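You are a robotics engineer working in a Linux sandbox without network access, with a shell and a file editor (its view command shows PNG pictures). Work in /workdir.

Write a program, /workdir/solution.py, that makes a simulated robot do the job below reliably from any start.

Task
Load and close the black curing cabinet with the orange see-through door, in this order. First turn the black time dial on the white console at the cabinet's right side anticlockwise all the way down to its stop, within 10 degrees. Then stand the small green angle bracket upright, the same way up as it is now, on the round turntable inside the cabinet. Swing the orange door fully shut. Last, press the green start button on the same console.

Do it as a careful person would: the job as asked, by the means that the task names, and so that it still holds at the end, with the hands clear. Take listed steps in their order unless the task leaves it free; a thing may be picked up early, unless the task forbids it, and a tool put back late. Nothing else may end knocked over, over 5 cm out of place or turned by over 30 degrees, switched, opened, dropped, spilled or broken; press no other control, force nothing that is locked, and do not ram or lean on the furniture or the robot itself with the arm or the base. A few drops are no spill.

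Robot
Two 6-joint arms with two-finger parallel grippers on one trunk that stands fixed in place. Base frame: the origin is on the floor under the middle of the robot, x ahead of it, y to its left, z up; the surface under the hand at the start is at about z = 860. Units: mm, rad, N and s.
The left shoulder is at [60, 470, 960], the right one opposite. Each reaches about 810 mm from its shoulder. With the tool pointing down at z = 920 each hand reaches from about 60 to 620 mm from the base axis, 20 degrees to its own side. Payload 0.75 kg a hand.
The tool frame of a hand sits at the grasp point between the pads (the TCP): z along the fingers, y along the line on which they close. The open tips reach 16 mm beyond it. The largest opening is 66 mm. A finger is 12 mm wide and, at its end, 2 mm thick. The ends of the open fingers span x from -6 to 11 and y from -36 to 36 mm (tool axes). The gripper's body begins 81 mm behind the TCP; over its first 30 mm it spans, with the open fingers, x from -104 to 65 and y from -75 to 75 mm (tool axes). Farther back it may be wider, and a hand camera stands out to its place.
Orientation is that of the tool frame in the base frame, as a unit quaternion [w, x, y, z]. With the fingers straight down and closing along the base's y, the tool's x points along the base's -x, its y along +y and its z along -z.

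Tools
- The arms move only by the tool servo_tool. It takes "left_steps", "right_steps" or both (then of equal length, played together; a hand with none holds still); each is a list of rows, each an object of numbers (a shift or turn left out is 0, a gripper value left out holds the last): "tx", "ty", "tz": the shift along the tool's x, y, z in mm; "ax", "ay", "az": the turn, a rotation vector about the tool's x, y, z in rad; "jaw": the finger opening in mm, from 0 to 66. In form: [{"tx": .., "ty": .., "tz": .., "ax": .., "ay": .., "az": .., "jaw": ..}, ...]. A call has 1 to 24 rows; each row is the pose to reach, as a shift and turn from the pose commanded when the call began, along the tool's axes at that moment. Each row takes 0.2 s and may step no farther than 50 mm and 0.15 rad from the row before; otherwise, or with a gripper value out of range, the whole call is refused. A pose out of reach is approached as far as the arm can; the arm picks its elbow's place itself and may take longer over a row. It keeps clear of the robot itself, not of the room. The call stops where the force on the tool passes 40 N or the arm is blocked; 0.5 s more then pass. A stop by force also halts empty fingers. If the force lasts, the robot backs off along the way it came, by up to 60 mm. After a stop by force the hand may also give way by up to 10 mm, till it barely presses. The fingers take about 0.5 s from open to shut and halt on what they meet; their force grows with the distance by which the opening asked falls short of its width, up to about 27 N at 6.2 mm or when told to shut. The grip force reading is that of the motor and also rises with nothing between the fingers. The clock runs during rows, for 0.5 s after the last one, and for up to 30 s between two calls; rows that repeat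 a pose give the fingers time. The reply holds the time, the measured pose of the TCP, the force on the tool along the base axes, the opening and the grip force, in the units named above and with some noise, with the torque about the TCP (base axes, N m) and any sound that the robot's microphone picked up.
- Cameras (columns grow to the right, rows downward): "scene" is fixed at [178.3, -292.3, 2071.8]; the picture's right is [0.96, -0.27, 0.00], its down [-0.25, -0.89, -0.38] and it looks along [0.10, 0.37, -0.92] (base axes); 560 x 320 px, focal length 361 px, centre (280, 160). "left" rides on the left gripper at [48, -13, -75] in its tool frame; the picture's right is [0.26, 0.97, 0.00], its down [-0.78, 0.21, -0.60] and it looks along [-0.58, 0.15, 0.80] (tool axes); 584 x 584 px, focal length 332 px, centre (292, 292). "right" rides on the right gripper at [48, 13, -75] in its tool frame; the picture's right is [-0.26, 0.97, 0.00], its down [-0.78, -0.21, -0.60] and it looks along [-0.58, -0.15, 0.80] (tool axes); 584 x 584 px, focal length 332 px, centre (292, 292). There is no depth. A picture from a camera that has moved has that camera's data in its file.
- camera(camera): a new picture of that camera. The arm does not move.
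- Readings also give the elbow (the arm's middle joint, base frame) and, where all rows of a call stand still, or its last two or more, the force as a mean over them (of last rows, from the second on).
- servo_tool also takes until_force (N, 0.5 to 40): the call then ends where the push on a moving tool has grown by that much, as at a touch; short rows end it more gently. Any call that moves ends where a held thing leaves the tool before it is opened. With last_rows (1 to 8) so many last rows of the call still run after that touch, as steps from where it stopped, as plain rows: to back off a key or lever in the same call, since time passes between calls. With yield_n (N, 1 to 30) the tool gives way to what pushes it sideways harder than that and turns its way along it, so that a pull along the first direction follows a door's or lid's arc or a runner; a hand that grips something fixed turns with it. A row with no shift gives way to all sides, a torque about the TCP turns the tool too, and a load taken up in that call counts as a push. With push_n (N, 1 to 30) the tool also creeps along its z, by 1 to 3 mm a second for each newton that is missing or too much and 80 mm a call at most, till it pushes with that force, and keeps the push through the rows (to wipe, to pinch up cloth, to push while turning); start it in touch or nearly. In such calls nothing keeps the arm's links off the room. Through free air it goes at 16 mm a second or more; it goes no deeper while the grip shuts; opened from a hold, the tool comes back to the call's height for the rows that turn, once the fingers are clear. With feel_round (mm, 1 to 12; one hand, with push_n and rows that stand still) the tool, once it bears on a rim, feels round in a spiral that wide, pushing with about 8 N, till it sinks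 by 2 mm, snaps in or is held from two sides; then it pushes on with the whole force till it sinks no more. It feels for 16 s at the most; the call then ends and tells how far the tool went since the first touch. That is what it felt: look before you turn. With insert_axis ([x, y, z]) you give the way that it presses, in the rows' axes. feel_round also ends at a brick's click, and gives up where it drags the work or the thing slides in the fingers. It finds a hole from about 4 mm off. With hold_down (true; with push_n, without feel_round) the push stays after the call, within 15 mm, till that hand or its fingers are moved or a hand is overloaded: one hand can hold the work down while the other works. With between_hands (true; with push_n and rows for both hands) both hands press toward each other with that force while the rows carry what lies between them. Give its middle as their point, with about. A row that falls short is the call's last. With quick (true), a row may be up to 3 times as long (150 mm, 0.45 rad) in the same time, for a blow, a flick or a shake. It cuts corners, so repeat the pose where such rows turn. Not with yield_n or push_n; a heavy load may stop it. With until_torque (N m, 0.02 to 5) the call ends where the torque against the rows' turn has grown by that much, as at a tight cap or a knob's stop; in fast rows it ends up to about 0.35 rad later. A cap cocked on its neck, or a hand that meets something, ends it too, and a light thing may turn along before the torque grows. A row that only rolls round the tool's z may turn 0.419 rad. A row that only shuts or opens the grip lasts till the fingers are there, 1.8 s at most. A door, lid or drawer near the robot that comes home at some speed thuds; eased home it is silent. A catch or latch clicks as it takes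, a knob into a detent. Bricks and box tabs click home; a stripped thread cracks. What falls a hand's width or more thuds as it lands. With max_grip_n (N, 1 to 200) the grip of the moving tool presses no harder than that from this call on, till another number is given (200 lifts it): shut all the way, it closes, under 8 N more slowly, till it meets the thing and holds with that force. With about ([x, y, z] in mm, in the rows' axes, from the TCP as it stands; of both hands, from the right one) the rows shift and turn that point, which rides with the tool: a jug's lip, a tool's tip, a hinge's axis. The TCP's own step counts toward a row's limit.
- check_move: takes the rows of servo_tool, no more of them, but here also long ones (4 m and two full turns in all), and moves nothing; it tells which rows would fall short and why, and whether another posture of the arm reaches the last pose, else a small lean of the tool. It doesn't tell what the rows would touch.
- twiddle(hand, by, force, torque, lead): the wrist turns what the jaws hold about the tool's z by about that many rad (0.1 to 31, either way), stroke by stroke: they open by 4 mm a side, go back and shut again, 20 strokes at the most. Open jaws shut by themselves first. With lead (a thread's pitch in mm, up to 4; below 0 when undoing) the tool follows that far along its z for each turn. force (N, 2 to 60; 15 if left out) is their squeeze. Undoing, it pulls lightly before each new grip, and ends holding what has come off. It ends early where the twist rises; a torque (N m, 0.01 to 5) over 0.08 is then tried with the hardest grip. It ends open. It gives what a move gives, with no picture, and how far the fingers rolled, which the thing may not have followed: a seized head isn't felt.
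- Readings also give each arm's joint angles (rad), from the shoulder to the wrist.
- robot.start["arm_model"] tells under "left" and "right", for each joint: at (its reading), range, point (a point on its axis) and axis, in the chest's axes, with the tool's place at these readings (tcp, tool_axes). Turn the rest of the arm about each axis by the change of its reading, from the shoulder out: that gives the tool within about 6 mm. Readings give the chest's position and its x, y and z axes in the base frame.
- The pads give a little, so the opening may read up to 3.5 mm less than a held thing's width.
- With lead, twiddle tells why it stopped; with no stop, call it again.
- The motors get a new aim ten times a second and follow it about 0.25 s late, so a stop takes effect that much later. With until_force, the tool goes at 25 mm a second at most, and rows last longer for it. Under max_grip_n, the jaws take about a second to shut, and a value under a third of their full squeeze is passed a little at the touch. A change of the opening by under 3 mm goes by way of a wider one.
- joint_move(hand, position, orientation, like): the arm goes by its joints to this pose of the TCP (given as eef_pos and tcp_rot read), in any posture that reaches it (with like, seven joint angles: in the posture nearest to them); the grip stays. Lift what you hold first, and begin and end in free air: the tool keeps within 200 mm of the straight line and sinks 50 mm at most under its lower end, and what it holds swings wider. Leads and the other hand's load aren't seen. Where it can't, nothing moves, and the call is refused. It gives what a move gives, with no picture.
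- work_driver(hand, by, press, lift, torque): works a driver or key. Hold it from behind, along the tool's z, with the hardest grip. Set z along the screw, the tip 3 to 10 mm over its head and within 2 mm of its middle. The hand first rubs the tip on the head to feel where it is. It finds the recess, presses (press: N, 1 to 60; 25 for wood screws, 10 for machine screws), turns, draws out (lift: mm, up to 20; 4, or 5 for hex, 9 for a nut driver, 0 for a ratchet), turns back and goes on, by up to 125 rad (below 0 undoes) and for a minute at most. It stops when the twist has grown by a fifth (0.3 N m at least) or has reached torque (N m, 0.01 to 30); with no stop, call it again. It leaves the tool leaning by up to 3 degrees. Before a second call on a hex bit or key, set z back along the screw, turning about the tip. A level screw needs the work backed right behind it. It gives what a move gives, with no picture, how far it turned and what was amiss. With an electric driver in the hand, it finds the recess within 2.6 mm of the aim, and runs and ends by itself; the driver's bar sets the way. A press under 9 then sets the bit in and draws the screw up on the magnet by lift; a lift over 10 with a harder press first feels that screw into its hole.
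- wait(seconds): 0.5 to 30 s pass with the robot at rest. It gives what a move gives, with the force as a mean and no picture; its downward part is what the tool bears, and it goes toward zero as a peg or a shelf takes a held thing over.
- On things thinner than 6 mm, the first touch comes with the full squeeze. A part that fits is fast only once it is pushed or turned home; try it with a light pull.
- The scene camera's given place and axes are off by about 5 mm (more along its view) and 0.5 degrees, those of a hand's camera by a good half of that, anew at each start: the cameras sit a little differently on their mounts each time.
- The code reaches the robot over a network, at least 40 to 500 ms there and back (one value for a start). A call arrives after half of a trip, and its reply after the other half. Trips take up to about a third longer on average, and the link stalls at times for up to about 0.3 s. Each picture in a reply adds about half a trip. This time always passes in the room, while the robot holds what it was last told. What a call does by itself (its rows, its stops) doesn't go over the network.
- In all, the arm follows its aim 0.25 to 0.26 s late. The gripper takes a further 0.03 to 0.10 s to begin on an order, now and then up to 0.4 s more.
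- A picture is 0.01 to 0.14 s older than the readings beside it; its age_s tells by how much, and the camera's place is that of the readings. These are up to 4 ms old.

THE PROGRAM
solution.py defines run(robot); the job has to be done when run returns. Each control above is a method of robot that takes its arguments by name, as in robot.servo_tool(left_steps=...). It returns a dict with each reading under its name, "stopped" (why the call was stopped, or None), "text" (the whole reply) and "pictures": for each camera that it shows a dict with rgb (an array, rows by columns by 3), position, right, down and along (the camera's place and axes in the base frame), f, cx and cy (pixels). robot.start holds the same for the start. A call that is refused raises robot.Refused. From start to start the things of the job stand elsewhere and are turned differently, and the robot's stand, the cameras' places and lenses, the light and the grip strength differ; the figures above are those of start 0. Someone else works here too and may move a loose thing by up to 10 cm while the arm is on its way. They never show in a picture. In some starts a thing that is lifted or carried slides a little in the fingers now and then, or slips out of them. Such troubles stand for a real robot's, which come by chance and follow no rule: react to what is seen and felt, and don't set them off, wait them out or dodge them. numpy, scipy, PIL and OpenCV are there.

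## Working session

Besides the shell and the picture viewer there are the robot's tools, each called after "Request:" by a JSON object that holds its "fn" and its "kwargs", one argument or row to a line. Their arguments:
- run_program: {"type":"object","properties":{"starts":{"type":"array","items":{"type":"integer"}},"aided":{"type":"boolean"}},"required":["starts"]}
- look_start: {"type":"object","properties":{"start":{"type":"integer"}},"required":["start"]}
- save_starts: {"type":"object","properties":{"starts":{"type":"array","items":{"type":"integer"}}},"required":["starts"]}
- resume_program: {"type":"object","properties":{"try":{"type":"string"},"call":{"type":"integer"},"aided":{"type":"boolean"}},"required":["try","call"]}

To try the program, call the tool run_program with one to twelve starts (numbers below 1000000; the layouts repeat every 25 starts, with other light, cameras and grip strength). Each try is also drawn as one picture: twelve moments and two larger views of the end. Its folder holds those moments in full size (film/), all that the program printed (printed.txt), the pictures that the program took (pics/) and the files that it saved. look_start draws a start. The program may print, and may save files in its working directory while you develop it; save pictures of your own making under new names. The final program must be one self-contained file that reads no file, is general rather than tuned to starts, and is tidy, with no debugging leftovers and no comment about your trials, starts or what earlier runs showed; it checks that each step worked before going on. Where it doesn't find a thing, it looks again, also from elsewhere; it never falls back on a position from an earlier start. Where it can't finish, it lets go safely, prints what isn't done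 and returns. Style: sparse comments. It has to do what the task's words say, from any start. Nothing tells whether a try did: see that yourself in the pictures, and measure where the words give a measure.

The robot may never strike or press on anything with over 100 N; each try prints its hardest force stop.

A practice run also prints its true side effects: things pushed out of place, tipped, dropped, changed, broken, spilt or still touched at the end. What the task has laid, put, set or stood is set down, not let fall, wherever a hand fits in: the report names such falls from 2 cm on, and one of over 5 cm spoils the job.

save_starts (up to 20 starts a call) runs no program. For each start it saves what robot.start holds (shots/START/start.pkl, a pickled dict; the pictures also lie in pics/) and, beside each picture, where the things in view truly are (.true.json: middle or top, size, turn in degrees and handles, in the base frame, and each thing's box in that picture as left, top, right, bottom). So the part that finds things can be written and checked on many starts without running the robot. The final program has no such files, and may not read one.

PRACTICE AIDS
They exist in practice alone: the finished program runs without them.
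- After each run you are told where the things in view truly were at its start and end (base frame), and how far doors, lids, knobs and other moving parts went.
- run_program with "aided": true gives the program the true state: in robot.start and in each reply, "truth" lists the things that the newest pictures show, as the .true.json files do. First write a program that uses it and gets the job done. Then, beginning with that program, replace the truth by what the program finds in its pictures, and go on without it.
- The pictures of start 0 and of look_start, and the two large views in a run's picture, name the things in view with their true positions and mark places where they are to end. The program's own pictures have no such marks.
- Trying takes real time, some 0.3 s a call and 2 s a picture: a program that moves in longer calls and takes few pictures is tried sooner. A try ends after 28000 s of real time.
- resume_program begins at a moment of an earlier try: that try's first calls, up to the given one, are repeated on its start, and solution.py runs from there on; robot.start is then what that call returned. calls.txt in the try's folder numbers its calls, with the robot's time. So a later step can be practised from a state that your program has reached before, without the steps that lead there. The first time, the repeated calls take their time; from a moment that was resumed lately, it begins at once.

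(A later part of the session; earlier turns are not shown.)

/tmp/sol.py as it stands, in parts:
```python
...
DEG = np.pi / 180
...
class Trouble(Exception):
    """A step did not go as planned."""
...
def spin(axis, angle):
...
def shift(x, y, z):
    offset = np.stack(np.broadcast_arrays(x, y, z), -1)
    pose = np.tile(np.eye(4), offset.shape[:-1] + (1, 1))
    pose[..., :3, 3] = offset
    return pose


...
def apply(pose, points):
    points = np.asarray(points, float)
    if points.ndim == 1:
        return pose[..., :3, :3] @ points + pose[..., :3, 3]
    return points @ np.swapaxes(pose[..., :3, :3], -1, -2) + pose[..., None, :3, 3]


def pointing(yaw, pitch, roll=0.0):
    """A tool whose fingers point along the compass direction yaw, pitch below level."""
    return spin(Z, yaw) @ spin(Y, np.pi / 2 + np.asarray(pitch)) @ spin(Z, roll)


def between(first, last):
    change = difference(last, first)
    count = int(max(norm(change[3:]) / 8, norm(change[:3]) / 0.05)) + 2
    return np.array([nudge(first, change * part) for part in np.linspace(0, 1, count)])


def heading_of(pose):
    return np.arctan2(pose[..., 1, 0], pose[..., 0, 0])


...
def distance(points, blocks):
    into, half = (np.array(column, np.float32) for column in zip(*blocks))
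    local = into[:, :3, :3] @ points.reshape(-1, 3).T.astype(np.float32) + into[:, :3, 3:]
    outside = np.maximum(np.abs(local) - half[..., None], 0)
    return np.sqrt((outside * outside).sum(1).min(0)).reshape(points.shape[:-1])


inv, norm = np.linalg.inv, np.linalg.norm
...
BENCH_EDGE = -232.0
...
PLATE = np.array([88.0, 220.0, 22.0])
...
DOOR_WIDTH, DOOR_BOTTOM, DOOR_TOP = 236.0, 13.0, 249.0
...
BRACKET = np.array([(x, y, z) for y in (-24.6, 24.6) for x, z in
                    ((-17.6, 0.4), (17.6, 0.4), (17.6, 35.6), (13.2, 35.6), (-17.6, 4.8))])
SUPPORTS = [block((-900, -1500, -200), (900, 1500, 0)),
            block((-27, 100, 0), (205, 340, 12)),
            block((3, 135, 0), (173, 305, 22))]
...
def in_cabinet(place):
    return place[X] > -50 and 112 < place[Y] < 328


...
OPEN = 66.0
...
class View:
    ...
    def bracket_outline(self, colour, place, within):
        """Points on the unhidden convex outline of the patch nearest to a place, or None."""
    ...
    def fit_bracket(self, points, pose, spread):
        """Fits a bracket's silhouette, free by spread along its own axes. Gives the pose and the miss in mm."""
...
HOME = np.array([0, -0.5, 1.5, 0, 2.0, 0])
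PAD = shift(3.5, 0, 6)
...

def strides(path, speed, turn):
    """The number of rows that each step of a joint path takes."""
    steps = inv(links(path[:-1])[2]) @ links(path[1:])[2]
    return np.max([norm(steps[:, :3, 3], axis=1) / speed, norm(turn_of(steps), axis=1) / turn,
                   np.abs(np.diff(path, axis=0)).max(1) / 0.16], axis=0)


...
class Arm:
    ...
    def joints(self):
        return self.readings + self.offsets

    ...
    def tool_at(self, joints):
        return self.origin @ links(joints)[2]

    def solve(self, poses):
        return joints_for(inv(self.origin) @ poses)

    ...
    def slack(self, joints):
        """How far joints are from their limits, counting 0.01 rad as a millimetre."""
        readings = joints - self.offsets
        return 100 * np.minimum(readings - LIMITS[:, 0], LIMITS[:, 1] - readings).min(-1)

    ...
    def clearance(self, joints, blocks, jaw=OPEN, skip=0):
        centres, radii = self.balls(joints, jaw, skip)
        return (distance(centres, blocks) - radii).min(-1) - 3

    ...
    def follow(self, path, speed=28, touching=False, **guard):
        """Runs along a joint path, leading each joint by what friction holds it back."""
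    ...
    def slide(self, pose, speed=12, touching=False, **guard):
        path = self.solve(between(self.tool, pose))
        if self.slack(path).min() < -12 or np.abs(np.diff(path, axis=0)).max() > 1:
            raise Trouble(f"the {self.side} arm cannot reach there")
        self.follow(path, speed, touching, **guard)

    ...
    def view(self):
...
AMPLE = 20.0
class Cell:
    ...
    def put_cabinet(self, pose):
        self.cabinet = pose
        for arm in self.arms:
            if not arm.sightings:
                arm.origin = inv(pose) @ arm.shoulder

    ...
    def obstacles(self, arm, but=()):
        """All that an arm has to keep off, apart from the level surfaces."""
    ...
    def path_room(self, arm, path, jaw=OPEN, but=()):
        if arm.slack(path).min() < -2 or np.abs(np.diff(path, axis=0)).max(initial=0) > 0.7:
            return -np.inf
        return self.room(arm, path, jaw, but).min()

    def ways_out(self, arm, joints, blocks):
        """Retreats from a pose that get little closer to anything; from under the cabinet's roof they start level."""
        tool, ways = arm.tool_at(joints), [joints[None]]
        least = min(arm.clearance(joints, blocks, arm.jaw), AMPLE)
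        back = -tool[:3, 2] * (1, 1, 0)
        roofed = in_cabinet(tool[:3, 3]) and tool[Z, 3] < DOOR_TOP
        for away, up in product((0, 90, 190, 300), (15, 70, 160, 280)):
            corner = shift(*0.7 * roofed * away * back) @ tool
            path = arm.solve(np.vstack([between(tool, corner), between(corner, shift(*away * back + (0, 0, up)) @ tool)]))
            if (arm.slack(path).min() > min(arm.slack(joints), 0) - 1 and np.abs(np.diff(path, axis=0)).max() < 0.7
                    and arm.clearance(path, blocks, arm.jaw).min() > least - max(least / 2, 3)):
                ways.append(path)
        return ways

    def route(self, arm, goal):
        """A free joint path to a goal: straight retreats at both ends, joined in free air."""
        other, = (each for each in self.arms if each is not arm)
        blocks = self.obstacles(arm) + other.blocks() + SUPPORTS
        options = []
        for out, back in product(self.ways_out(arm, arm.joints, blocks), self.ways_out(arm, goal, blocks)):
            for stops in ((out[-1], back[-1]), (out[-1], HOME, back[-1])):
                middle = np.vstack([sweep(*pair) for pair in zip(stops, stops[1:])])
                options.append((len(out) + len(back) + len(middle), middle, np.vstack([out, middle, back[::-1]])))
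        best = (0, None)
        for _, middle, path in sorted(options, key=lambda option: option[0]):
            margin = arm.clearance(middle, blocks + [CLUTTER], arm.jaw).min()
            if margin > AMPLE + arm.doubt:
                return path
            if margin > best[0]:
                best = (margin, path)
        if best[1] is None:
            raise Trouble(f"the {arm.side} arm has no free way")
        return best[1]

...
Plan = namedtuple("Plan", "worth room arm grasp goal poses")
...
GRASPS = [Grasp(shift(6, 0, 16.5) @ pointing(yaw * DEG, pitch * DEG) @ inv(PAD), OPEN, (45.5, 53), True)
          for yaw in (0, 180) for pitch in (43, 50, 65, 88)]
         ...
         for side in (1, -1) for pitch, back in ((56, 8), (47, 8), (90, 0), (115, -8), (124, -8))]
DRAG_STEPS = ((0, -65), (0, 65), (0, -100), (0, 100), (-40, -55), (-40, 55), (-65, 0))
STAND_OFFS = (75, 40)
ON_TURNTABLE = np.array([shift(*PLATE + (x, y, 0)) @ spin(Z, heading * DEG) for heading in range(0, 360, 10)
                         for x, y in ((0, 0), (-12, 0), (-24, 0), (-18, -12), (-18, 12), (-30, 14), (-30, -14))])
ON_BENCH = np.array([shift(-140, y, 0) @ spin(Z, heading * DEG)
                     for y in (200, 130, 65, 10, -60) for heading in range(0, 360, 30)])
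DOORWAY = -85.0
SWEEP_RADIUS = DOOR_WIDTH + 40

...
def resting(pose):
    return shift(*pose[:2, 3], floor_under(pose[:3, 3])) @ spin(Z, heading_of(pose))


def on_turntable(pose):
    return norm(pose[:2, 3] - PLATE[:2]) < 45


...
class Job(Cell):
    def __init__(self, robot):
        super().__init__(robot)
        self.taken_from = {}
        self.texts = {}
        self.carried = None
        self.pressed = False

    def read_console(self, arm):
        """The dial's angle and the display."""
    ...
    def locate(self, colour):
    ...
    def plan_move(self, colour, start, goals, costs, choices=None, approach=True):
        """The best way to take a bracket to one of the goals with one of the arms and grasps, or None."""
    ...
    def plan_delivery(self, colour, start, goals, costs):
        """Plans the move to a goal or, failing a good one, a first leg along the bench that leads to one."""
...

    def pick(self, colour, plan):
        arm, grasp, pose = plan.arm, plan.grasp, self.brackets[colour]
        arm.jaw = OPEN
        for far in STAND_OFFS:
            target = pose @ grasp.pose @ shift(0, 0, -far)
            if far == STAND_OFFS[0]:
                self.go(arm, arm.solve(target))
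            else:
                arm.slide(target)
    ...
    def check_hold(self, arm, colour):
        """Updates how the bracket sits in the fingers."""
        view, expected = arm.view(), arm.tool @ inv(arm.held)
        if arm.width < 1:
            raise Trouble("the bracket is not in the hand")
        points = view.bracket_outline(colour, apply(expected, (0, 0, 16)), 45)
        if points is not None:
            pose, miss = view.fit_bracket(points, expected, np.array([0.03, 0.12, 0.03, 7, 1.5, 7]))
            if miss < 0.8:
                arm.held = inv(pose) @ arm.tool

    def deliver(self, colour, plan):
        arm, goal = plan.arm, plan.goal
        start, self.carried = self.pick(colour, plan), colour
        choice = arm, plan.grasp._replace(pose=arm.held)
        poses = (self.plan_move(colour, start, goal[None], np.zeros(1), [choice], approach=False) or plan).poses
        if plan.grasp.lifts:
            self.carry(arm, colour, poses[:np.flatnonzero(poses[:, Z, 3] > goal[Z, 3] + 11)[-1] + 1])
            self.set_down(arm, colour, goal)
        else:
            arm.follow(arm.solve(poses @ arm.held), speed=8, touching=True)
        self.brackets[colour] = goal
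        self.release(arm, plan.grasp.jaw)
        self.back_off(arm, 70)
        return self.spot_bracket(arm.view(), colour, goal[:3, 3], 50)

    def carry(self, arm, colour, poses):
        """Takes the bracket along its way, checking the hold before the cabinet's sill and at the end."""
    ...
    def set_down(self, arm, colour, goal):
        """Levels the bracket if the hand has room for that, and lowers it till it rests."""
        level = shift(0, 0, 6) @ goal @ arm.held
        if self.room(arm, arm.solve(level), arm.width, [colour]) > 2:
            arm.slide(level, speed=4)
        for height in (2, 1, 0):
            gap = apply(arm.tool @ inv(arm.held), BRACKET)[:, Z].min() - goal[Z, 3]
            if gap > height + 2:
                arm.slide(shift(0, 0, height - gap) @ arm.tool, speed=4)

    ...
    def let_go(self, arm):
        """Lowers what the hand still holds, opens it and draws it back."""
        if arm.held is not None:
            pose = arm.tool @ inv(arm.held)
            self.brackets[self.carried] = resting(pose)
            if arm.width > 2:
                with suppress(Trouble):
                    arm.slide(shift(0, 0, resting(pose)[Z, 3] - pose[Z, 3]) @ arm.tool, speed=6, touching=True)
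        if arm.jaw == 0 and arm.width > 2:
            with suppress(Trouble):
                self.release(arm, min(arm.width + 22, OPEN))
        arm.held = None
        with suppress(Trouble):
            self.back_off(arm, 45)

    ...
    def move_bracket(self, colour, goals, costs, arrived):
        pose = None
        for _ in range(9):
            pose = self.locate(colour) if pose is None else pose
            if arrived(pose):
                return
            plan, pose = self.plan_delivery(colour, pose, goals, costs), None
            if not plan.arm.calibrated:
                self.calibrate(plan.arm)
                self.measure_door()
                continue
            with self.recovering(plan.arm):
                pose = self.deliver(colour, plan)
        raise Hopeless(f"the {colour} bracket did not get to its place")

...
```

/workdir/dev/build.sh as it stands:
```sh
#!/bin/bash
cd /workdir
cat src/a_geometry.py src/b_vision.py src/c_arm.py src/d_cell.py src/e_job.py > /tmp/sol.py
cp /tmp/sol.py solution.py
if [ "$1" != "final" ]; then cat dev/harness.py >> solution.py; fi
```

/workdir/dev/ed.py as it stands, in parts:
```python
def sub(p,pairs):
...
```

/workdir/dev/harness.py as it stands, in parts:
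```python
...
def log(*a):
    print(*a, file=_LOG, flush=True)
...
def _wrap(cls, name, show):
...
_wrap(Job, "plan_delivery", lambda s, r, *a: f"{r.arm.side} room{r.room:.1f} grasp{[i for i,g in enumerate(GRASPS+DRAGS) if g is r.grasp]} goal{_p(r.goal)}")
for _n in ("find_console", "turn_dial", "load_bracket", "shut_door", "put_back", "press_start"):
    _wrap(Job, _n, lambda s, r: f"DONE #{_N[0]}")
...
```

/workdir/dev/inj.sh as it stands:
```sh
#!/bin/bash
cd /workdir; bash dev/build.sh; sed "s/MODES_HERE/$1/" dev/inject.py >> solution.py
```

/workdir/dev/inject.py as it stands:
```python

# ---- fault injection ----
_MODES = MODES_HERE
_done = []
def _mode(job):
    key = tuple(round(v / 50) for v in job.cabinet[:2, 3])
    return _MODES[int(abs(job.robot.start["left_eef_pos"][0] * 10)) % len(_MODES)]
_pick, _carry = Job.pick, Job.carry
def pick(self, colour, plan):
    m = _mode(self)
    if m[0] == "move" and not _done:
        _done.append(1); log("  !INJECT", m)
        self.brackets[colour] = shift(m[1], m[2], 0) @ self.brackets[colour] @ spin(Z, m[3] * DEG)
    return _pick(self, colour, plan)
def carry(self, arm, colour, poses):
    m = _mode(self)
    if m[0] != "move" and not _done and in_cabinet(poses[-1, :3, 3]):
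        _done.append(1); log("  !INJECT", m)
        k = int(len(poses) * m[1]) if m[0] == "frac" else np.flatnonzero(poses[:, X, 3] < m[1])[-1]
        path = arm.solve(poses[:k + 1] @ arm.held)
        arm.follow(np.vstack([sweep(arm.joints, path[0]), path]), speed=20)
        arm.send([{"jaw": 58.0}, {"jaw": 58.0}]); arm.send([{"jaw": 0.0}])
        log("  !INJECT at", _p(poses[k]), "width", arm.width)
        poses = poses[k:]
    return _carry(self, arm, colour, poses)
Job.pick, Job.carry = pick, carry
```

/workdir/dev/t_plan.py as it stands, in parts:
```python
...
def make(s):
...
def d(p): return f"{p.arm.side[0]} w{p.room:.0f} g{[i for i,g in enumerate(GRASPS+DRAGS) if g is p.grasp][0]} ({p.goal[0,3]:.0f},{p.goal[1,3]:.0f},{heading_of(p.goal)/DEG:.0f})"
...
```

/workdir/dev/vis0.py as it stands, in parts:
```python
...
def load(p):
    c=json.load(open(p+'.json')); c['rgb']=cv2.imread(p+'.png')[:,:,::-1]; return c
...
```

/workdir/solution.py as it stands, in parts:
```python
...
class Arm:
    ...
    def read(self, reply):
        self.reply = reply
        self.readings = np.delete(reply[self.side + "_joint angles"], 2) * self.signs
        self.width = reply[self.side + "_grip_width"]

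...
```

```bash
cd /workdir && cat > /tmp/e.py <<'E'
import sys; sys.path.insert(0,'/workdir/dev')
from ed import sub
sub('src/d_cell.py',[(('    def ways_out','    def route'),'''    def ways_out(self, arm, joints, blocks):
        """Retreats from a pose that get little closer to anything; from under the cabinet's roof they start level."""
        tool, ways = arm.tool_at(joints), []
        roofed = in_cabinet(tool[:3, 3]) and tool[Z, 3] < DOOR_TOP
        backs = [-tool[:3, 2] * (1, 1, 0)] + [np.array([-0.7, side, 0]) for side in (-0.15, 0, 0.15) if roofed]
        for back, away, up in product(backs, (190, 300) if roofed else (0, 90, 190, 300), (15, 70, 160, 280)):
            corner, end = shift(*0.7 * roofed * away * back) @ tool, shift(*away * back + (0, 0, up)) @ tool
            path = arm.solve(np.vstack([between(tool, corner), between(corner, end)]))
            if arm.slack(path).min() > min(arm.slack(joints), 0) - 1 and smooth(path):
                ways.append((arm.clearance(path, blocks, arm.jaw).min(), path))
        least = min(arm.clearance(joints, blocks, arm.jaw), AMPLE)
        least = min(least - max(least / 2, 3), max([-10] + [margin - 2 for margin, _ in ways]))
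        return [joints[None]] + [path for margin, path in ways if margin > least]

'''),
('if arm.slack(path).min() < -2 or np.abs(np.diff(path, axis=0)).max(initial=0) > 0.7:','if arm.slack(path).min() < -2 or not smooth(path):')])
sub('src/c_arm.py',[('def strides(','''def smooth(path):
    return np.abs(np.diff(path, axis=0)).max(initial=0) < 0.7


def strides('''),
('np.abs(np.diff(path, axis=0)).max() > 1:','not smooth(path):')])
sub('src/e_job.py',[
('DRAG_STEPS =','''ROLLING = GRASPS[0]._replace(pose=shift(3, 0, 15) @ pointing(0, 40 * DEG) @ inv(PAD))
DRAG_STEPS ='''),
('def on_turntable(','''def lowest(pose):
    return apply(pose, BRACKET)[..., Z].min(-1)


def rolled(angle):
    """A bracket's turn about its diagonal; half a turn swaps its legs."""
    diagonal = shift(0, 0, 18) @ spin(Y, 135 * DEG)
    return diagonal @ spin(Z, angle) @ inv(diagonal)


def faces_back(pose, way):
    """Whether a fallen bracket faces the other way than it was carried there, and so lies on its other leg."""
    gaps = norm(way[:, :2, 3] - pose[:2, 3], axis=1)
    return (np.cos(heading_of(way[gaps < gaps.min() + 30]) - heading_of(pose)) < -0.3).all()


def on_turntable('''),
('''        self.carried = None
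''','''        self.carried = None
        self.falls = {}
        self.tipped = set()
'''),
('    def pick(self','''    def plan_roll(self, colour, pose):
        """A plan that swaps a bracket's legs where it stands, or None."""
        plans, raised, tool = [], shift(0, 0, 30) @ pose, pose @ ROLLING.pose
        for arm, angle in product(self.arms, (np.pi, -np.pi)):
            turn = raised @ rolled(np.linspace(0, angle, 40))
            poses = np.vstack([between(pose, raised), turn, between(turn[-1], pose @ rolled(angle))])
            tools = np.vstack([between(tool @ shift(0, 0, -STAND_OFFS[0]), tool), poses @ ROLLING.pose])
            room = self.path_room(arm, arm.solve(tools), OPEN, [colour])
            if room > 5:
                plans.append(Plan(room + 5 * arm.calibrated, room, arm, ROLLING, pose, poses))
        return max(plans, key=lambda plan: plan.worth, default=None)

    def plan_righting(self, colour, pose):
        plan = self.plan_roll(colour, pose)
        if plan is None:
            spots = ON_BENCH[[self.plan_roll(colour, spot) is not None for spot in ON_BENCH]]
            plan = self.plan_delivery(colour, pose, spots, np.zeros(len(spots)))
        return plan

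    def pick(self'''),
(('        view, expected = arm.view(), arm.tool @ inv(arm.held)','        else:\n            arm.follow(arm.solve(poses @ arm.held), speed=8'),'''        view, pose = arm.view(), arm.tool @ inv(arm.held)
        if arm.width < EMPTY:
            raise Trouble("the bracket is not in the hand")
        points = view.bracket_outline(colour, apply(pose, (0, 0, 16)), 45)
        if points is not None:
            for _ in range(2):
                pose, miss = view.fit_bracket(points, pose, np.array([0.03, 0.1, 0.03, 7, 1.5, 7]))
            if miss < 0.8:
                arm.held = inv(pose) @ arm.tool

    def deliver(self, colour, plan):
        arm, goal, poses = plan.arm, plan.goal, plan.poses
        start = self.pick(colour, plan)
        if plan.grasp is not ROLLING:
            choice = arm, plan.grasp._replace(pose=arm.held)
            poses = (self.plan_move(colour, start, goal[None], np.zeros(1), [choice], approach=False) or plan).poses
        self.carried = colour, poses
        if plan.grasp.lifts:
            self.carry(arm, colour, poses[:np.flatnonzero(lowest(poses) > goal[Z, 3] + 11)[-1] + 1])
            if plan.grasp is ROLLING:
                arm.held = rolled(np.pi) @ arm.held
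                self.tipped.remove(colour)
            self.set_down(arm, colour, goal)
'''),
('gap = apply(arm.tool @ inv(arm.held), BRACKET)[:, Z].min() - goal[Z, 3]','gap = lowest(arm.tool @ inv(arm.held)) - goal[Z, 3]'),
(('            pose = arm.tool @ inv(arm.held)\n            self.brackets[self.carried]','            with suppress(Trouble):\n                self.release'),'''            pose, (colour, way) = arm.tool @ inv(arm.held), self.carried
            self.brackets[colour] = resting(pose)
            if arm.width < EMPTY:
                self.falls[colour] = way
            else:
                with suppress(Trouble):
                    arm.slide(shift(0, 0, resting(pose)[Z, 3] - lowest(pose)) @ arm.tool, speed=6, touching=True)
        if arm.jaw == 0 and arm.width > EMPTY:
'''),
('SWEEP_RADIUS =','EMPTY = 2.0\nSWEEP_RADIUS ='),
(('        for _ in range(9):\n            pose = self.locate','            if not plan.arm.calibrated'),'''        for _ in range(12):
            pose = self.locate(colour) if pose is None else pose
            if colour in self.falls and faces_back(pose, self.falls.pop(colour)):
                self.tipped ^= {colour}
            if colour in self.tipped:
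                plan = self.plan_righting(colour, pose)
            elif arrived(pose):
                return
            else:
                plan = self.plan_delivery(colour, pose, goals, costs)
            pose = None
'''),
])
sub('dev/harness.py',[('for _n in (','''_wrap(Job, "plan_righting", lambda s, r, *a: log("  !righting", r.arm.side, round(r.room,1), r.grasp is ROLLING))
for _n in (''')])
E
python /tmp/e.py && bash dev/build.sh && cat > /tmp/t2.py <<'E'
import sys; sys.path.insert(0,'/workdir/dev')
from t_plan import *
for s in (0,1,3,7,8,10,12,21):
    j,D=make(s); t=time.time(); j.brackets.pop('green')
    ok=[(int(p[1,3]),round(heading_of(p)/DEG),r.arm.side[0],round(r.room)) for p in ON_BENCH for r in [j.plan_roll('green',p)] if r]
    print(s,D[:2],len(ok),ok[:6],round(time.time()-t,1))
j.plan_move('green',shift(-140,0,0),ON_BENCH[:0],np.zeros(0))
E
python /tmp/t2.py; sed -i 's/^    tool=a.tool.*//; /^    for away,up/,$d' /tmp/t.py; cat > /tmp/t.py <<'E'
import sys,pickle,glob,time; sys.path.insert(0,'/tmp')
from sol import *
class R: start=pickle.load(open(glob.glob('/workdir/shots/*/start.pkl')[0],'rb'))
j=Job(R); j.put_cabinet(shift(487.9,-206.8,858.7)); j.unexplored=False; j.door=100*DEG
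a,l=j.arms; a.calibrated=True; l.readings=HOME.copy()
a.readings=np.array([92,73,109,-66,70,95])/100
j.brackets['green']=shift(75,231,22)@spin(Z,.35)
t=time.time(); p=j.route(a,HOME); print(time.time()-t, a.tool_at(p)[::4,:3,3].round().tolist(), a.clearance(p,j.obstacles(a)).round()[:12])
E
python /tmp/t.py
```

```text
0 [542.  40.] 23 [(200, 0, 'l', 22), (200, 30, 'l', 22), (200, 60, 'l', 22), (200, 90, 'l', 7), (130, 0, 'l', 22), (130, 30, 'l', 22)] 0.4
1 [ 542. -260.] 26 [(200, 0, 'r', 22), (200, 30, 'r', 6), (200, 90, 'r', 7), (200, -30, 'r', 17), (130, 0, 'r', 22), (130, 90, 'r', 22)] 0.3
3 [492. -10.] 23 [(200, 0, 'l', 22), (200, 30, 'l', 22), (200, 60, 'l', 22), (130, 0, 'l', 22), (130, 30, 'r', 22), (130, 60, 'l', 20)] 0.3
7 [492. -10.] 23 [(200, 0, 'l', 22), (200, 30, 'l', 22), (200, 60, 'l', 22), (130, 0, 'l', 22), (130, 30, 'r', 22), (130, 60, 'l', 20)] 0.3
8 [ 492. -310.] 26 [(200, 0, 'r', 22), (200, 90, 'r', 7), (200, -30, 'r', 17), (130, 0, 'r', 22), (130, 90, 'r', 22), (130, -60, 'r', 18)] 0.3
10 [ 492. -210.] 24 [(200, 0, 'r', 22), (200, 30, 'r', 20), (200, 90, 'r', 7), (200, -30, 'r', 17), (130, 0, 'r', 22), (130, 30, 'r', 9)] 0.4
12 [ 592. -310.] 26 [(200, 0, 'r', 22), (200, 90, 'r', 7), (200, -30, 'r', 17), (130, 0, 'r', 22), (130, 60, 'r', 10), (130, 90, 'r', 22)] 0.3
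21 [642. -60.] 21 [(200, 0, 'l', 17), (200, 30, 'l', 22), (130, 0, 'l', 22), (130, 30, 'l', 22), (130, 60, 'r', 10), (65, 0, 'r', 22)] 0.3
0.13522744178771973 [[34.0, 213.0, 75.0], [3.0, 220.0, 75.0], [-28.0, 226.0, 75.0], [-59.0, 233.0, 75.0], [-90.0, 239.0, 75.0], [-113.0, 244.0, 75.0], [-141.0, 250.0, 81.0], [-169.0, 256.0, 88.0], [-143.0, 225.0, 112.0], [-92.0, 153.0, 153.0], [-61.0, 76.0, 190.0], [-49.0, 0.0, 224.0], [-55.0, -71.0, 254.0], [-76.0, -134.0, 281.0], [-109.0, -186.0, 305.0], [-151.0, -225.0, 327.0], [-200.0, -252.0, 346.0], [-238.0, -263.0, 358.0]] [-1.  0.  1.  1.  1.  1.  1.  4.  7. 12. 17. 24.]
```

```bash
cd /workdir && bash dev/inj.sh '[("x",10),("x",0),("x",-25)]' && python -c "import ast;ast.parse(open('solution.py').read())"
```

```text
(no output)
```

Request:
{"fn": "run_program", "kwargs": {
  "starts": [137,135,136,142,132]
}}

```text
start 137: the program ran to its end; ended at 211 s after 134 calls; force stops 0; side effects: none; picture: runs/017_start137/film.png
truly, at the start (base frame, mm): curing cabinet time dial middle [584.0, -310.0, 925.0], turned to 100.0 degrees (shut 0.0, open 100.0); resin bracket middle [494.0, -313.0, 878.0], turned 17.0 degrees; curing cabinet door middle [436.0, 46.0, 991.0], turned to 100.0 degrees (shut 0.0, open 105.0); curing cabinet start button middle [588.0, -377.0, 921.0], slid to -0.0 (shut 0.0, open 3.0); filament spool middle [455.0, 570.0, 885.0], turned -90.0 degrees; resin bracket middle [445.0, 350.0, 878.0], turned -88.0 degrees; curing cabinet power switch middle [586.0, -243.0, 931.0], turned to 44.0 degrees (shut 0.0, open 44.0); filament dryer lid middle [677.0, 465.0, 951.0], turned to -0.0 degrees (shut 0.0, open 92.0); filament printer stop button middle [557.0, 717.0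, 927.0], slid to -0.0 (shut 0.0, open 3.0); filament dryer heat dial middle [591.0, 250.0, 921.0], turned to -0.0 degrees (shut 0.0, open 100.0); resin bracket middle [445.0, 170.0, 878.0], turned -95.0 degrees; filament dryer start button middle [594.0, 183.0, 917.0], slid to -0.0 (shut 0.0, open 3.0)
truly, at the end (base frame, mm): curing cabinet time dial middle [584.0, -310.0, 925.0], turned to -0.0 degrees (shut 0.0, open 100.0); curing cabinet door middle [559.0, -94.0, 991.0], turned to -0.0 degrees (shut 0.0, open 105.0); curing cabinet start button middle [588.0, -377.0, 921.0], slid to -0.0 (shut 0.0, open 3.0); filament spool middle [455.0, 570.0, 885.0], turned -90.0 degrees; resin bracket middle [445.0, 350.0, 878.0], turned -88.0 degrees
truly, parts that move: curing cabinet time dial turns from 0 (shut) to 100 (open) degrees: 100 at the start, -0 to 100 on the way, -0 at the end; curing cabinet door turns from 0 (shut) to 105 (open) degrees: 100 at the start, -0 to 100 on the way, -0 at the end; curing cabinet start button slides from 0 (shut) to 3 (open) mm: -0 at the start, -0 to 3 on the way, -0 at the end; curing cabinet power switch turns from 0 (shut) to 44 (open) degrees: 44 at the start, 44 to 44 on the way, 44 at the end; filament dryer lid turns from 0 (shut) to 92 (open) degrees: -0 at the start, -0 to -0 on the way, -0 at the end; filament printer stop button slides from 0 (shut) to 3 (open) mm: -0 at the start, -0 to -0 on the way, -0 at the end; filament dryer heat dial turns from 0 (shut) to 100 (open) degrees: -0 at the start, -0 to -0 on the way, -0 at the end; filament dryer start button slides from 0 (shut) to 3 (open) mm: -0 at the start, -0 to -0 on the way, -0 at the end
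Trying again: the bracket is not in the hand.

start 135: the program ran to its end; ended at 156 s after 91 calls; force stops 0; side effects: none; picture: runs/017_start135/film.png
truly, at the start (base frame, mm): curing cabinet time dial middle [484.0, -210.0, 925.0], turned to 100.0 degrees (shut 0.0, open 100.0); resin bracket middle [369.0, -230.0, 878.0], turned -162.0 degrees; curing cabinet turntable plate top [580.0, 10.0, 882.0], turned -90.0 degrees; curing cabinet door middle [336.0, 146.0, 991.0], turned to 100.0 degrees (shut 0.0, open 105.0); curing cabinet start button middle [488.0, -277.0, 921.0], slid to -0.0 (shut 0.0, open 3.0); curing cabinet power switch middle [486.0, -143.0, 931.0], turned to 44.0 degrees (shut 0.0, open 44.0); resin bracket middle [345.0, 263.0, 878.0], turned -95.0 degrees; curing cabinet turntable middle [580.0, 10.0, 878.0], turned to 0.0 degrees (shut 0.0, open 360.0); filament dryer start button middle [494.0, 283.0, 917.0], slid to -0.0 (shut 0.0, open 3.0); filament dryer heat dial middle [491.0, 350.0, 921.0], turned to -0.0 degrees (shut 0.0, open 100.0)
truly, at the end (base frame, mm): curing cabinet time dial middle [484.0, -210.0, 925.0], turned to -0.0 degrees (shut 0.0, open 100.0); resin bracket middle [594.0, -9.0, 900.0], turned 91.0 degrees; curing cabinet turntable plate top [580.0, 10.0, 882.0], turned 71.0 degrees; curing cabinet door middle [459.0, 6.0, 991.0], turned to -0.0 degrees (shut 0.0, open 105.0); resin bracket middle [345.0, 443.0, 878.0], turned -88.0 degrees; filament dryer power switch middle [484.0, 417.0, 920.0], turned to -0.0 degrees (shut 0.0, open 44.0); filament dryer heat dial middle [491.0, 350.0, 921.0], turned to -0.0 degrees (shut 0.0, open 100.0); vacuum chamber lid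 middle [571.0, -570.0, 977.0], turned to -0.0 degrees (shut 0.0, open 92.0); resin bracket middle [345.0, 263.0, 878.0], turned -95.0 degrees; filament dryer start button middle [494.0, 283.0, 917.0], slid to -0.0 (shut 0.0, open 3.0); filament dryer lid middle [577.0, 565.0, 951.0], turned to -0.0 degrees (shut 0.0, open 92.0); vacuum chamber vent dial middle [505.0, -683.0, 931.0], turned to 90.0 degrees (shut 0.0, open 90.0)
truly, parts that move: curing cabinet time dial turns from 0 (shut) to 100 (open) degrees: 100 at the start, -0 to 100 on the way, -0 at the end; curing cabinet door turns from 0 (shut) to 105 (open) degrees: 100 at the start, -0 to 100 on the way, -0 at the end; curing cabinet start button slides from 0 (shut) to 3 (open) mm: -0 at the start, -0 to 3 on the way, -0 at the end; curing cabinet power switch turns from 0 (shut) to 44 (open) degrees: 44 at the start, 44 to 44 on the way, 44 at the end; curing cabinet turntable turns from 0 (shut) to 360 (open) degrees: 0 at the start, 0 to 161.3 on the way, 161.3 at the end; filament dryer start button slides from 0 (shut) to 3 (open) mm: -0 at the start, -0 to -0 on the way, -0 at the end; filament dryer heat dial turns from 0 (shut) to 100 (open) degrees: -0 at the start, -0 to -0 on the way, -0 at the end; filament dryer power switch turns from 0 (shut) to 44 (open) degrees: -0 at the start, -0 to -0 on the way, -0 at the end

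start 136: the program ran to its end; ended at 242 s after 150 calls; force stops 0; side effects: none; picture: runs/017_start136/film.png
truly, at the start (base frame, mm): curing cabinet time dial middle [534.0, -260.0, 925.0], turned to 100.0 degrees (shut 0.0, open 100.0); resin bracket middle [383.0, -336.0, 878.0], turned -20.0 degrees; curing cabinet door middle [386.0, 96.0, 991.0], turned to 100.0 degrees (shut 0.0, open 105.0); curing cabinet start button middle [538.0, -327.0, 921.0], slid to -0.0 (shut 0.0, open 3.0); resin bracket middle [395.0, 396.0, 878.0], turned -88.0 degrees; filament spool middle [405.0, 620.0, 885.0], turned -90.0 degrees; curing cabinet power switch middle [536.0, -193.0, 931.0], turned to 44.0 degrees (shut 0.0, open 44.0); filament dryer power switch middle [535.0, 367.0, 920.0], turned to -0.0 degrees (shut 0.0, open 44.0); filament dryer lid middle [627.0, 515.0, 951.0], turned to -0.0 degrees (shut 0.0, open 92.0); resin bracket middle [395.0, 216.0, 878.0], turned -95.0 degrees
truly, at the end (base frame, mm): curing cabinet time dial middle [534.0, -260.0, 925.0], turned to -0.0 degrees (shut 0.0, open 100.0); curing cabinet door middle [509.0, -44.0, 991.0], turned to -0.0 degrees (shut 0.0, open 105.0); curing cabinet start button middle [538.0, -327.0, 921.0], slid to -0.0 (shut 0.0, open 3.0); resin bracket middle [395.0, 396.0, 878.0], turned -88.0 degrees; filament spool middle [405.0, 620.0, 885.0], turned -90.0 degrees; filament dryer power switch middle [535.0, 367.0, 920.0], turned to -0.0 degrees (shut 0.0, open 44.0)
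truly, parts that move: curing cabinet time dial turns from 0 (shut) to 100 (open) degrees: 100 at the start, -0 to 100 on the way, -0 at the end; curing cabinet door turns from 0 (shut) to 105 (open) degrees: 100 at the start, -0 to 100 on the way, -0 at the end; curing cabinet start button slides from 0 (shut) to 3 (open) mm: -0 at the start, -0 to 3 on the way, -0 at the end; curing cabinet power switch turns from 0 (shut) to 44 (open) degrees: 44 at the start, 44 to 44 on the way, 44 at the end; filament dryer power switch turns from 0 (shut) to 44 (open) degrees: -0 at the start, -0 to -0 on the way, -0 at the end; filament dryer lid turns from 0 (shut) to 92 (open) degrees: -0 at the start, -0 to -0 on the way, -0 at the end; curing cabinet turntable turns from 0 (shut) to 360 (open) degrees: 0 at the start, -1 to 151.9 on the way, 151.9 at the end; vacuum chamber lid turns from 0 (shut) to 92 (open) degrees: -0 at the start, -0 to -0 on the way, -0 at the end
Trying again: the bracket is not in the hand.

start 142: the program ran to its end; ended at 184 s after 117 calls; force stops 0; side effects: none; picture: runs/017_start142/film.png
truly, at the start (base frame, mm): curing cabinet time dial middle [534.0, -260.0, 925.0], turned to 100.0 degrees (shut 0.0, open 100.0); resin bracket middle [410.0, -341.0, 878.0], turned 21.0 degrees; curing cabinet turntable plate top [630.0, -40.0, 882.0], turned -90.0 degrees; curing cabinet door middle [386.0, 96.0, 991.0], turned to 100.0 degrees (shut 0.0, open 105.0); curing cabinet start button middle [538.0, -327.0, 921.0], slid to -0.0 (shut 0.0, open 3.0); curing cabinet power switch middle [536.0, -193.0, 931.0], turned to 44.0 degrees (shut 0.0, open 44.0); resin bracket middle [362.0, 350.0, 878.0], turned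 -88.0 degrees; filament dryer heat dial middle [541.0, 300.0, 921.0], turned to -0.0 degrees (shut 0.0, open 100.0); curing cabinet turntable middle [630.0, -40.0, 878.0], turned to 0.0 degrees (shut 0.0, open 360.0)
truly, at the end (base frame, mm): curing cabinet time dial middle [534.0, -260.0, 925.0], turned to -0.0 degrees (shut 0.0, open 100.0); curing cabinet turntable plate top [630.0, -40.0, 882.0], turned 63.0 degrees; curing cabinet door middle [509.0, -44.0, 991.0], turned to -0.0 degrees (shut 0.0, open 105.0); curing cabinet start button middle [538.0, -327.0, 921.0], slid to -0.0 (shut 0.0, open 3.0); resin bracket middle [362.0, 350.0, 878.0], turned -88.0 degrees; filament spool middle [405.0, 620.0, 885.0], turned -90.0 degrees; filament dryer heat dial middle [541.0, 300.0, 921.0], turned to -0.0 degrees (shut 0.0, open 100.0)
truly, parts that move: curing cabinet time dial turns from 0 (shut) to 100 (open) degrees: 100 at the start, -0 to 100 on the way, -0 at the end; curing cabinet door turns from 0 (shut) to 105 (open) degrees: 100 at the start, -0 to 100 on the way, -0 at the end; curing cabinet start button slides from 0 (shut) to 3 (open) mm: -0 at the start, -0 to 3 on the way, -0 at the end; curing cabinet power switch turns from 0 (shut) to 44 (open) degrees: 44 at the start, 44 to 44 on the way, 44 at the end; filament dryer heat dial turns from 0 (shut) to 100 (open) degrees: -0 at the start, -0 to -0 on the way, -0 at the end; curing cabinet turntable turns from 0 (shut) to 360 (open) degrees: 0 at the start, 0 to 153.2 on the way, 153.2 at the end; vacuum chamber lid turns from 0 (shut) to 92 (open) degrees: -0 at the start, -0 to -0 on the way, -0 at the end; print bench motor mount drawer slides from 0 (shut) to 328 (open) mm: 0 at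 the start, 0 to 0 on the way, 0 at the end
Trying again: the bracket is not in the hand.

start 132: the program ran to its end; ended at 233 s after 130 calls; force stops 0; side effects: none; picture: runs/017_start132/film.png
truly, at the start (base frame, mm): curing cabinet time dial middle [484.0, -10.0, 925.0], turned to 100.0 degrees (shut 0.0, open 100.0); resin bracket middle [311.0, -47.0, 878.0], turned -97.0 degrees; curing cabinet turntable plate top [580.0, 210.0, 882.0], turned -90.0 degrees; curing cabinet door middle [336.0, 346.0, 991.0], turned to 100.0 degrees (shut 0.0, open 105.0); curing cabinet start button middle [488.0, -77.0, 921.0], slid to -0.0 (shut 0.0, open 3.0); vacuum chamber pump switch middle [463.0, -575.0, 925.0], turned to -0.0 degrees (shut 0.0, open 44.0); silicone mould middle [350.0, -690.0, 879.0], turned -85.0 degrees; silicone mould middle [350.0, -580.0, 879.0], turned -90.0 degrees; vacuum chamber vent dial middle [505.0, -483.0, 931.0], turned to 90.0 degrees (shut 0.0, open 90.0); insert press lever middle [505.0, -923.0, 1118.0], turned to -0.0 degrees (shut 0.0, open 72.0); motor mount middle [345.0, -920.0, 870.0], turned -94.0 degrees; resin bracket middle [345.0, 470.0, 878.0], turned -95.0 degrees; vacuum chamber lid middle [571.0, -370.0, 977.0], turned to -0.0 degrees (shut 0.0, open 92.0); curing cabinet turntable middle [580.0, 210.0, 878.0], turned to 0.0 degrees (shut 0.0, open 360.0); vacuum chamber cord middle [756.0, -583.0, 871.0]
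truly, at the end (base frame, mm): curing cabinet time dial middle [484.0, -10.0, 925.0], turned to -0.0 degrees (shut 0.0, open 100.0); curing cabinet door middle [459.0, 206.0, 991.0], turned to -0.0 degrees (shut 0.0, open 105.0); curing cabinet start button middle [488.0, -77.0, 921.0], slid to -0.0 (shut 0.0, open 3.0); resin bracket middle [345.0, 470.0, 878.0], turned -95.0 degrees; silicone mould middle [350.0, -580.0, 879.0], turned -90.0 degrees; vacuum chamber pump switch middle [463.0, -575.0, 925.0], turned to -0.0 degrees (shut 0.0, open 44.0); vacuum chamber vent dial middle [505.0, -483.0, 931.0], turned to 90.0 degrees (shut 0.0, open 90.0); filament dryer start button middle [494.0, 483.0, 917.0], slid to -0.0 (shut 0.0, open 3.0); filament dryer heat dial middle [491.0, 550.0, 921.0], turned to -0.0 degrees (shut 0.0, open 100.0); resin bracket middle [345.0, 650.0, 878.0], turned -88.0 degrees; vacuum chamber lid middle [571.0, -370.0, 977.0], turned to -0.0 degrees (shut 0.0, open 92.0); silicone mould middle [350.0, -690.0, 879.0], turned -85.0 degrees
truly, parts that move: curing cabinet time dial turns from 0 (shut) to 100 (open) degrees: 100 at the start, -0 to 100 on the way, -0 at the end; curing cabinet door turns from 0 (shut) to 105 (open) degrees: 100 at the start, -0 to 100 on the way, -0 at the end; curing cabinet start button slides from 0 (shut) to 3 (open) mm: -0 at the start, -0 to 3 on the way, -0 at the end; vacuum chamber pump switch turns from 0 (shut) to 44 (open) degrees: -0 at the start, -0 to -0 on the way, -0 at the end; vacuum chamber vent dial turns from 0 (shut) to 90 (open) degrees: 90 at the start, 90 to 90 on the way, 90 at the end; insert press lever turns from 0 (shut) to 72 (open) degrees: -0 at the start, -0 to -0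 on the way, -0 at the end; vacuum chamber lid turns from 0 (shut) to 92 (open) degrees: -0 at the start, -0 to -0 on the way, -0 at the end; curing cabinet turntable turns from 0 (shut) to 360 (open) degrees: 0 at the start, 0 to 153.3 on the way, 153.3 at the end
Trying again: the bracket is not in the hand.
```

```bash
cd /workdir && python dev/sum.py 017 | cut -c1-240 | grep -v "^   | dial"
```

```text
017_start132 {'l': '495.9 -13.1 855.6', 'r': '495.6 -12.6 859.2'} Fmax36 
   Pl16.6 grasp[0] goal[ 64. 220. 22.] h0.0 door100.5 (-181,-39 h-7 m0.29) 
   Pl16.6 grasp[0] goal[ 76. 220. 22.] h0.0 (-182,-36 h-7 m0.12) (-182,-36 h-7 m0.19) w49.1 
   !INJECT ('x', -25) 
   !INJECT at [-31.3 220.   36. ] h0.0 tilt0.0 width 0.2 
   !check_hold: Trouble the bracket is not in the hand (-55,218 h-0 m0.23) 
   Pl16.6 grasp[0] goal[ 76. 220. 22.] h0.0 (-55,217 h0 m0.29) (-55,218 h-0 m0.23) w48.9 H0.17/1.0 H0.41/2.5 (70,217 h0 m0.31) | door100.5 dial-49.4 door0.0 dial-48.9 c0.23 | | dial-49.0 c0.46 |
017_start135 {'r': '487.3 -206.9 858.3'} Fmax30 
   Pr16.6 grasp[0] goal[ 70. 232. 22.] h20.0 (-123,-21 h-73 m0.27) (-123,-21 h-73 m0.18) w49.2 
   !INJECT ('x', 10) 
   !INJECT at [  8. 232.  36.] h20.0 tilt0.0 width 50.6 H0.34/4.8 (65,230 h29 m0.20) | door99.5 dial-49.6 door19.5 door0.0 dial-49.5 c0.19 | | dial-49.4 c0.47 |
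017_start136 {'r': '547.9 -262.3 859.'} Fmax35 
   Pr16.6 grasp[4] goal[ 70. 232. 22.] h-170.0 (-160,-79 h69 m0.44) (-160,-78 h70 m0.45) w49.1 
   !INJECT ('x', -25) 
   !INJECT at [-30.7 232.   36. ] h-170.0 tilt0.0 width 0.1 
   !check_hold: Trouble the bracket is not in the hand (-77,227 h-13 m0.24) 
   Pr20.0 grasp[0] goal[-140. 200. 0.] h0.0 
   !righting right 20.0 False (-76,228 h-14 m0.25) (-76,227 h-14 m0.21) w49.3 H0.19/2.6 (-141,198 h1 m0.13) 
   !righting right 21.8 True (-141,199 h1 m0.11) (-141,198 h1 m0.22) w49.4 H0.11/88.2 (-142,196 h1 m0.26) 
   Pr16.6 grasp[0] goal[ 70. 232. 22.] h20.0 (-142,197 h1 m0.11) (-143,197 h2 m0.20) w48.9 H0.20/2.1 H0.11/1.0 (72,230 h19 m0.24) | door99.5 dial-48.4 door14.5 door0.0 dial-50.0 c0.17 | | dial-48.9 c0.43 |
017_start137 {'r': '597.1 -310. 858.2'} Fmax36 
   Pr16.6 grasp[4] goal[ 58. 234. 22.] h-170.0 (-98,-3 h106 m0.31) (-99,-3 h106 m0.31) w49.2 
   !INJECT ('x', 10) 
   !INJECT at [  2.4 234.   36. ] h-170.0 tilt0.0 width 0.2 
   !check_hold: Trouble the bracket is not in the hand (-69,234 h6 m0.23) 
   !righting right 20.3 True (-69,234 h6 m0.16) (-69,234 h6 m0.15) w49.3 H0.14/88.5 (-68,234 h7 m0.29) 
   Pr16.6 grasp[0] goal[ 58. 234. 22.] h20.0 (-68,233 h6 m0.22) (-68,233 h6 m0.18) w49.0 H0.24/1.3 H0.04/0.3 (54,233 h20 m0.33) | door100.5 dial-48.3 door30.0 door0.0 dial-49.5 c0.17 | | dial-49.3 c0.44 |
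017_start142 {'r': '547. -265.7 857.8'} Fmax32 
   Pr16.6 grasp[4] goal[ 70. 232. 22.] h-170.0 (-133,-83 h111 m0.24) (-133,-82 h110 m0.28) w49.4 
   !INJECT ('x', 0) 
   !INJECT at [ -7.5 232.   36. ] h-170.0 tilt0.0 width 0.0 
   !check_hold: Trouble the bracket is not in the hand (-63,228 h163 m0.32) 
   Pr11.9 grasp[4] goal[ 88. 220. 22.] h-170.0 (-62,228 h163 m0.28) (-63,228 h163 m0.29) w49.3 H0.18/0.7 H0.05/0.5 (88,218 h-174 m0.42) | door100.0 dial-49.0 door16.0 door0.0 dial-50.5 c0.24 | | dial-49.6 c0.47 |
```

```bash
cd /workdir && cat > /tmp/t2.py <<'E'
import sys; sys.path.insert(0,'/workdir/dev')
from t_plan import *
from multiprocessing import Pool
def one(s):
    rng=np.random.default_rng(s); out=[]
    for k in range(8):
        j,D=make(s)
        for a in j.arms: a.calibrated=True
        while True:
            r,t=rng.uniform(40,100),rng.uniform(0,7)
            P=shift(r*np.cos(t),r*np.sin(t),0)@j.brackets['green']@spin(Z,rng.uniform(-.6,.6))
            if P[0,3]>BENCH_EDGE+25 and distance(apply(P,BRACKET)+(0,0,1),j.obstacles(j.arms[0],['green'])+SUPPORTS[1:]).min()>5: break
        j.brackets['green']=P; line=f'{s} ({P[0,3]:.0f},{P[1,3]:.0f},{heading_of(P)/DEG:.0f})'; ok=False; t=time.time(); worst=99
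        try:
            for k in range(5):
                p=j.plan_delivery('green',j.brackets['green'],ON_TURNTABLE, norm(ON_TURNTABLE[:, :3, 3] - PLATE, axis=1) / 8); line+=' > '+d(p); j.brackets['green']=p.goal; worst=min(worst,p.room)
                if on_turntable(p.goal): ok=True; break
        except Trouble as e: line+=' FAIL'
        out.append((ok,worst,time.time()-t,line))
    return out
if __name__=='__main__':
    R_=sum(Pool(4).map(one,range(25)),[])
    print(len(R_),sum(r[0] for r in R_),max(r[2] for r in R_))
    for r in R_:
        if not r[0] or r[1]<4: print(r[3])
E
nproc; OMP_NUM_THREADS=1 timeout 560 python /tmp/t2.py; bash dev/inj.sh '[("move",-20,70,30),("move",10,-45,0),("move",-40,-20,-25)]'
```

```text
2
200 199 20.028415203094482
1 (-63,90,59) > r w0 g14 (-63,155,59) > r w2 g11 (-103,100,59) > r w14 g2 (-140,200,30) > r w14 g0 (76,220,10)
1 (-68,-55,69) > r w2 g11 (-68,-120,69) > r w7 g2 (-140,65,90) > r w7 g5 (64,220,-170)
5 (-65,177,75) > r w0 g12 (-65,112,75) > r w0 g12 (-65,47,75) > r w0 g11 (-65,-18,75) > r w5 g11 (-130,-18,75) > r w17 g0 (-140,-60,90)
22 (-66,27,33) > r w2 g2 (-140,200,30) > r w17 g0 (70,232,20)
```

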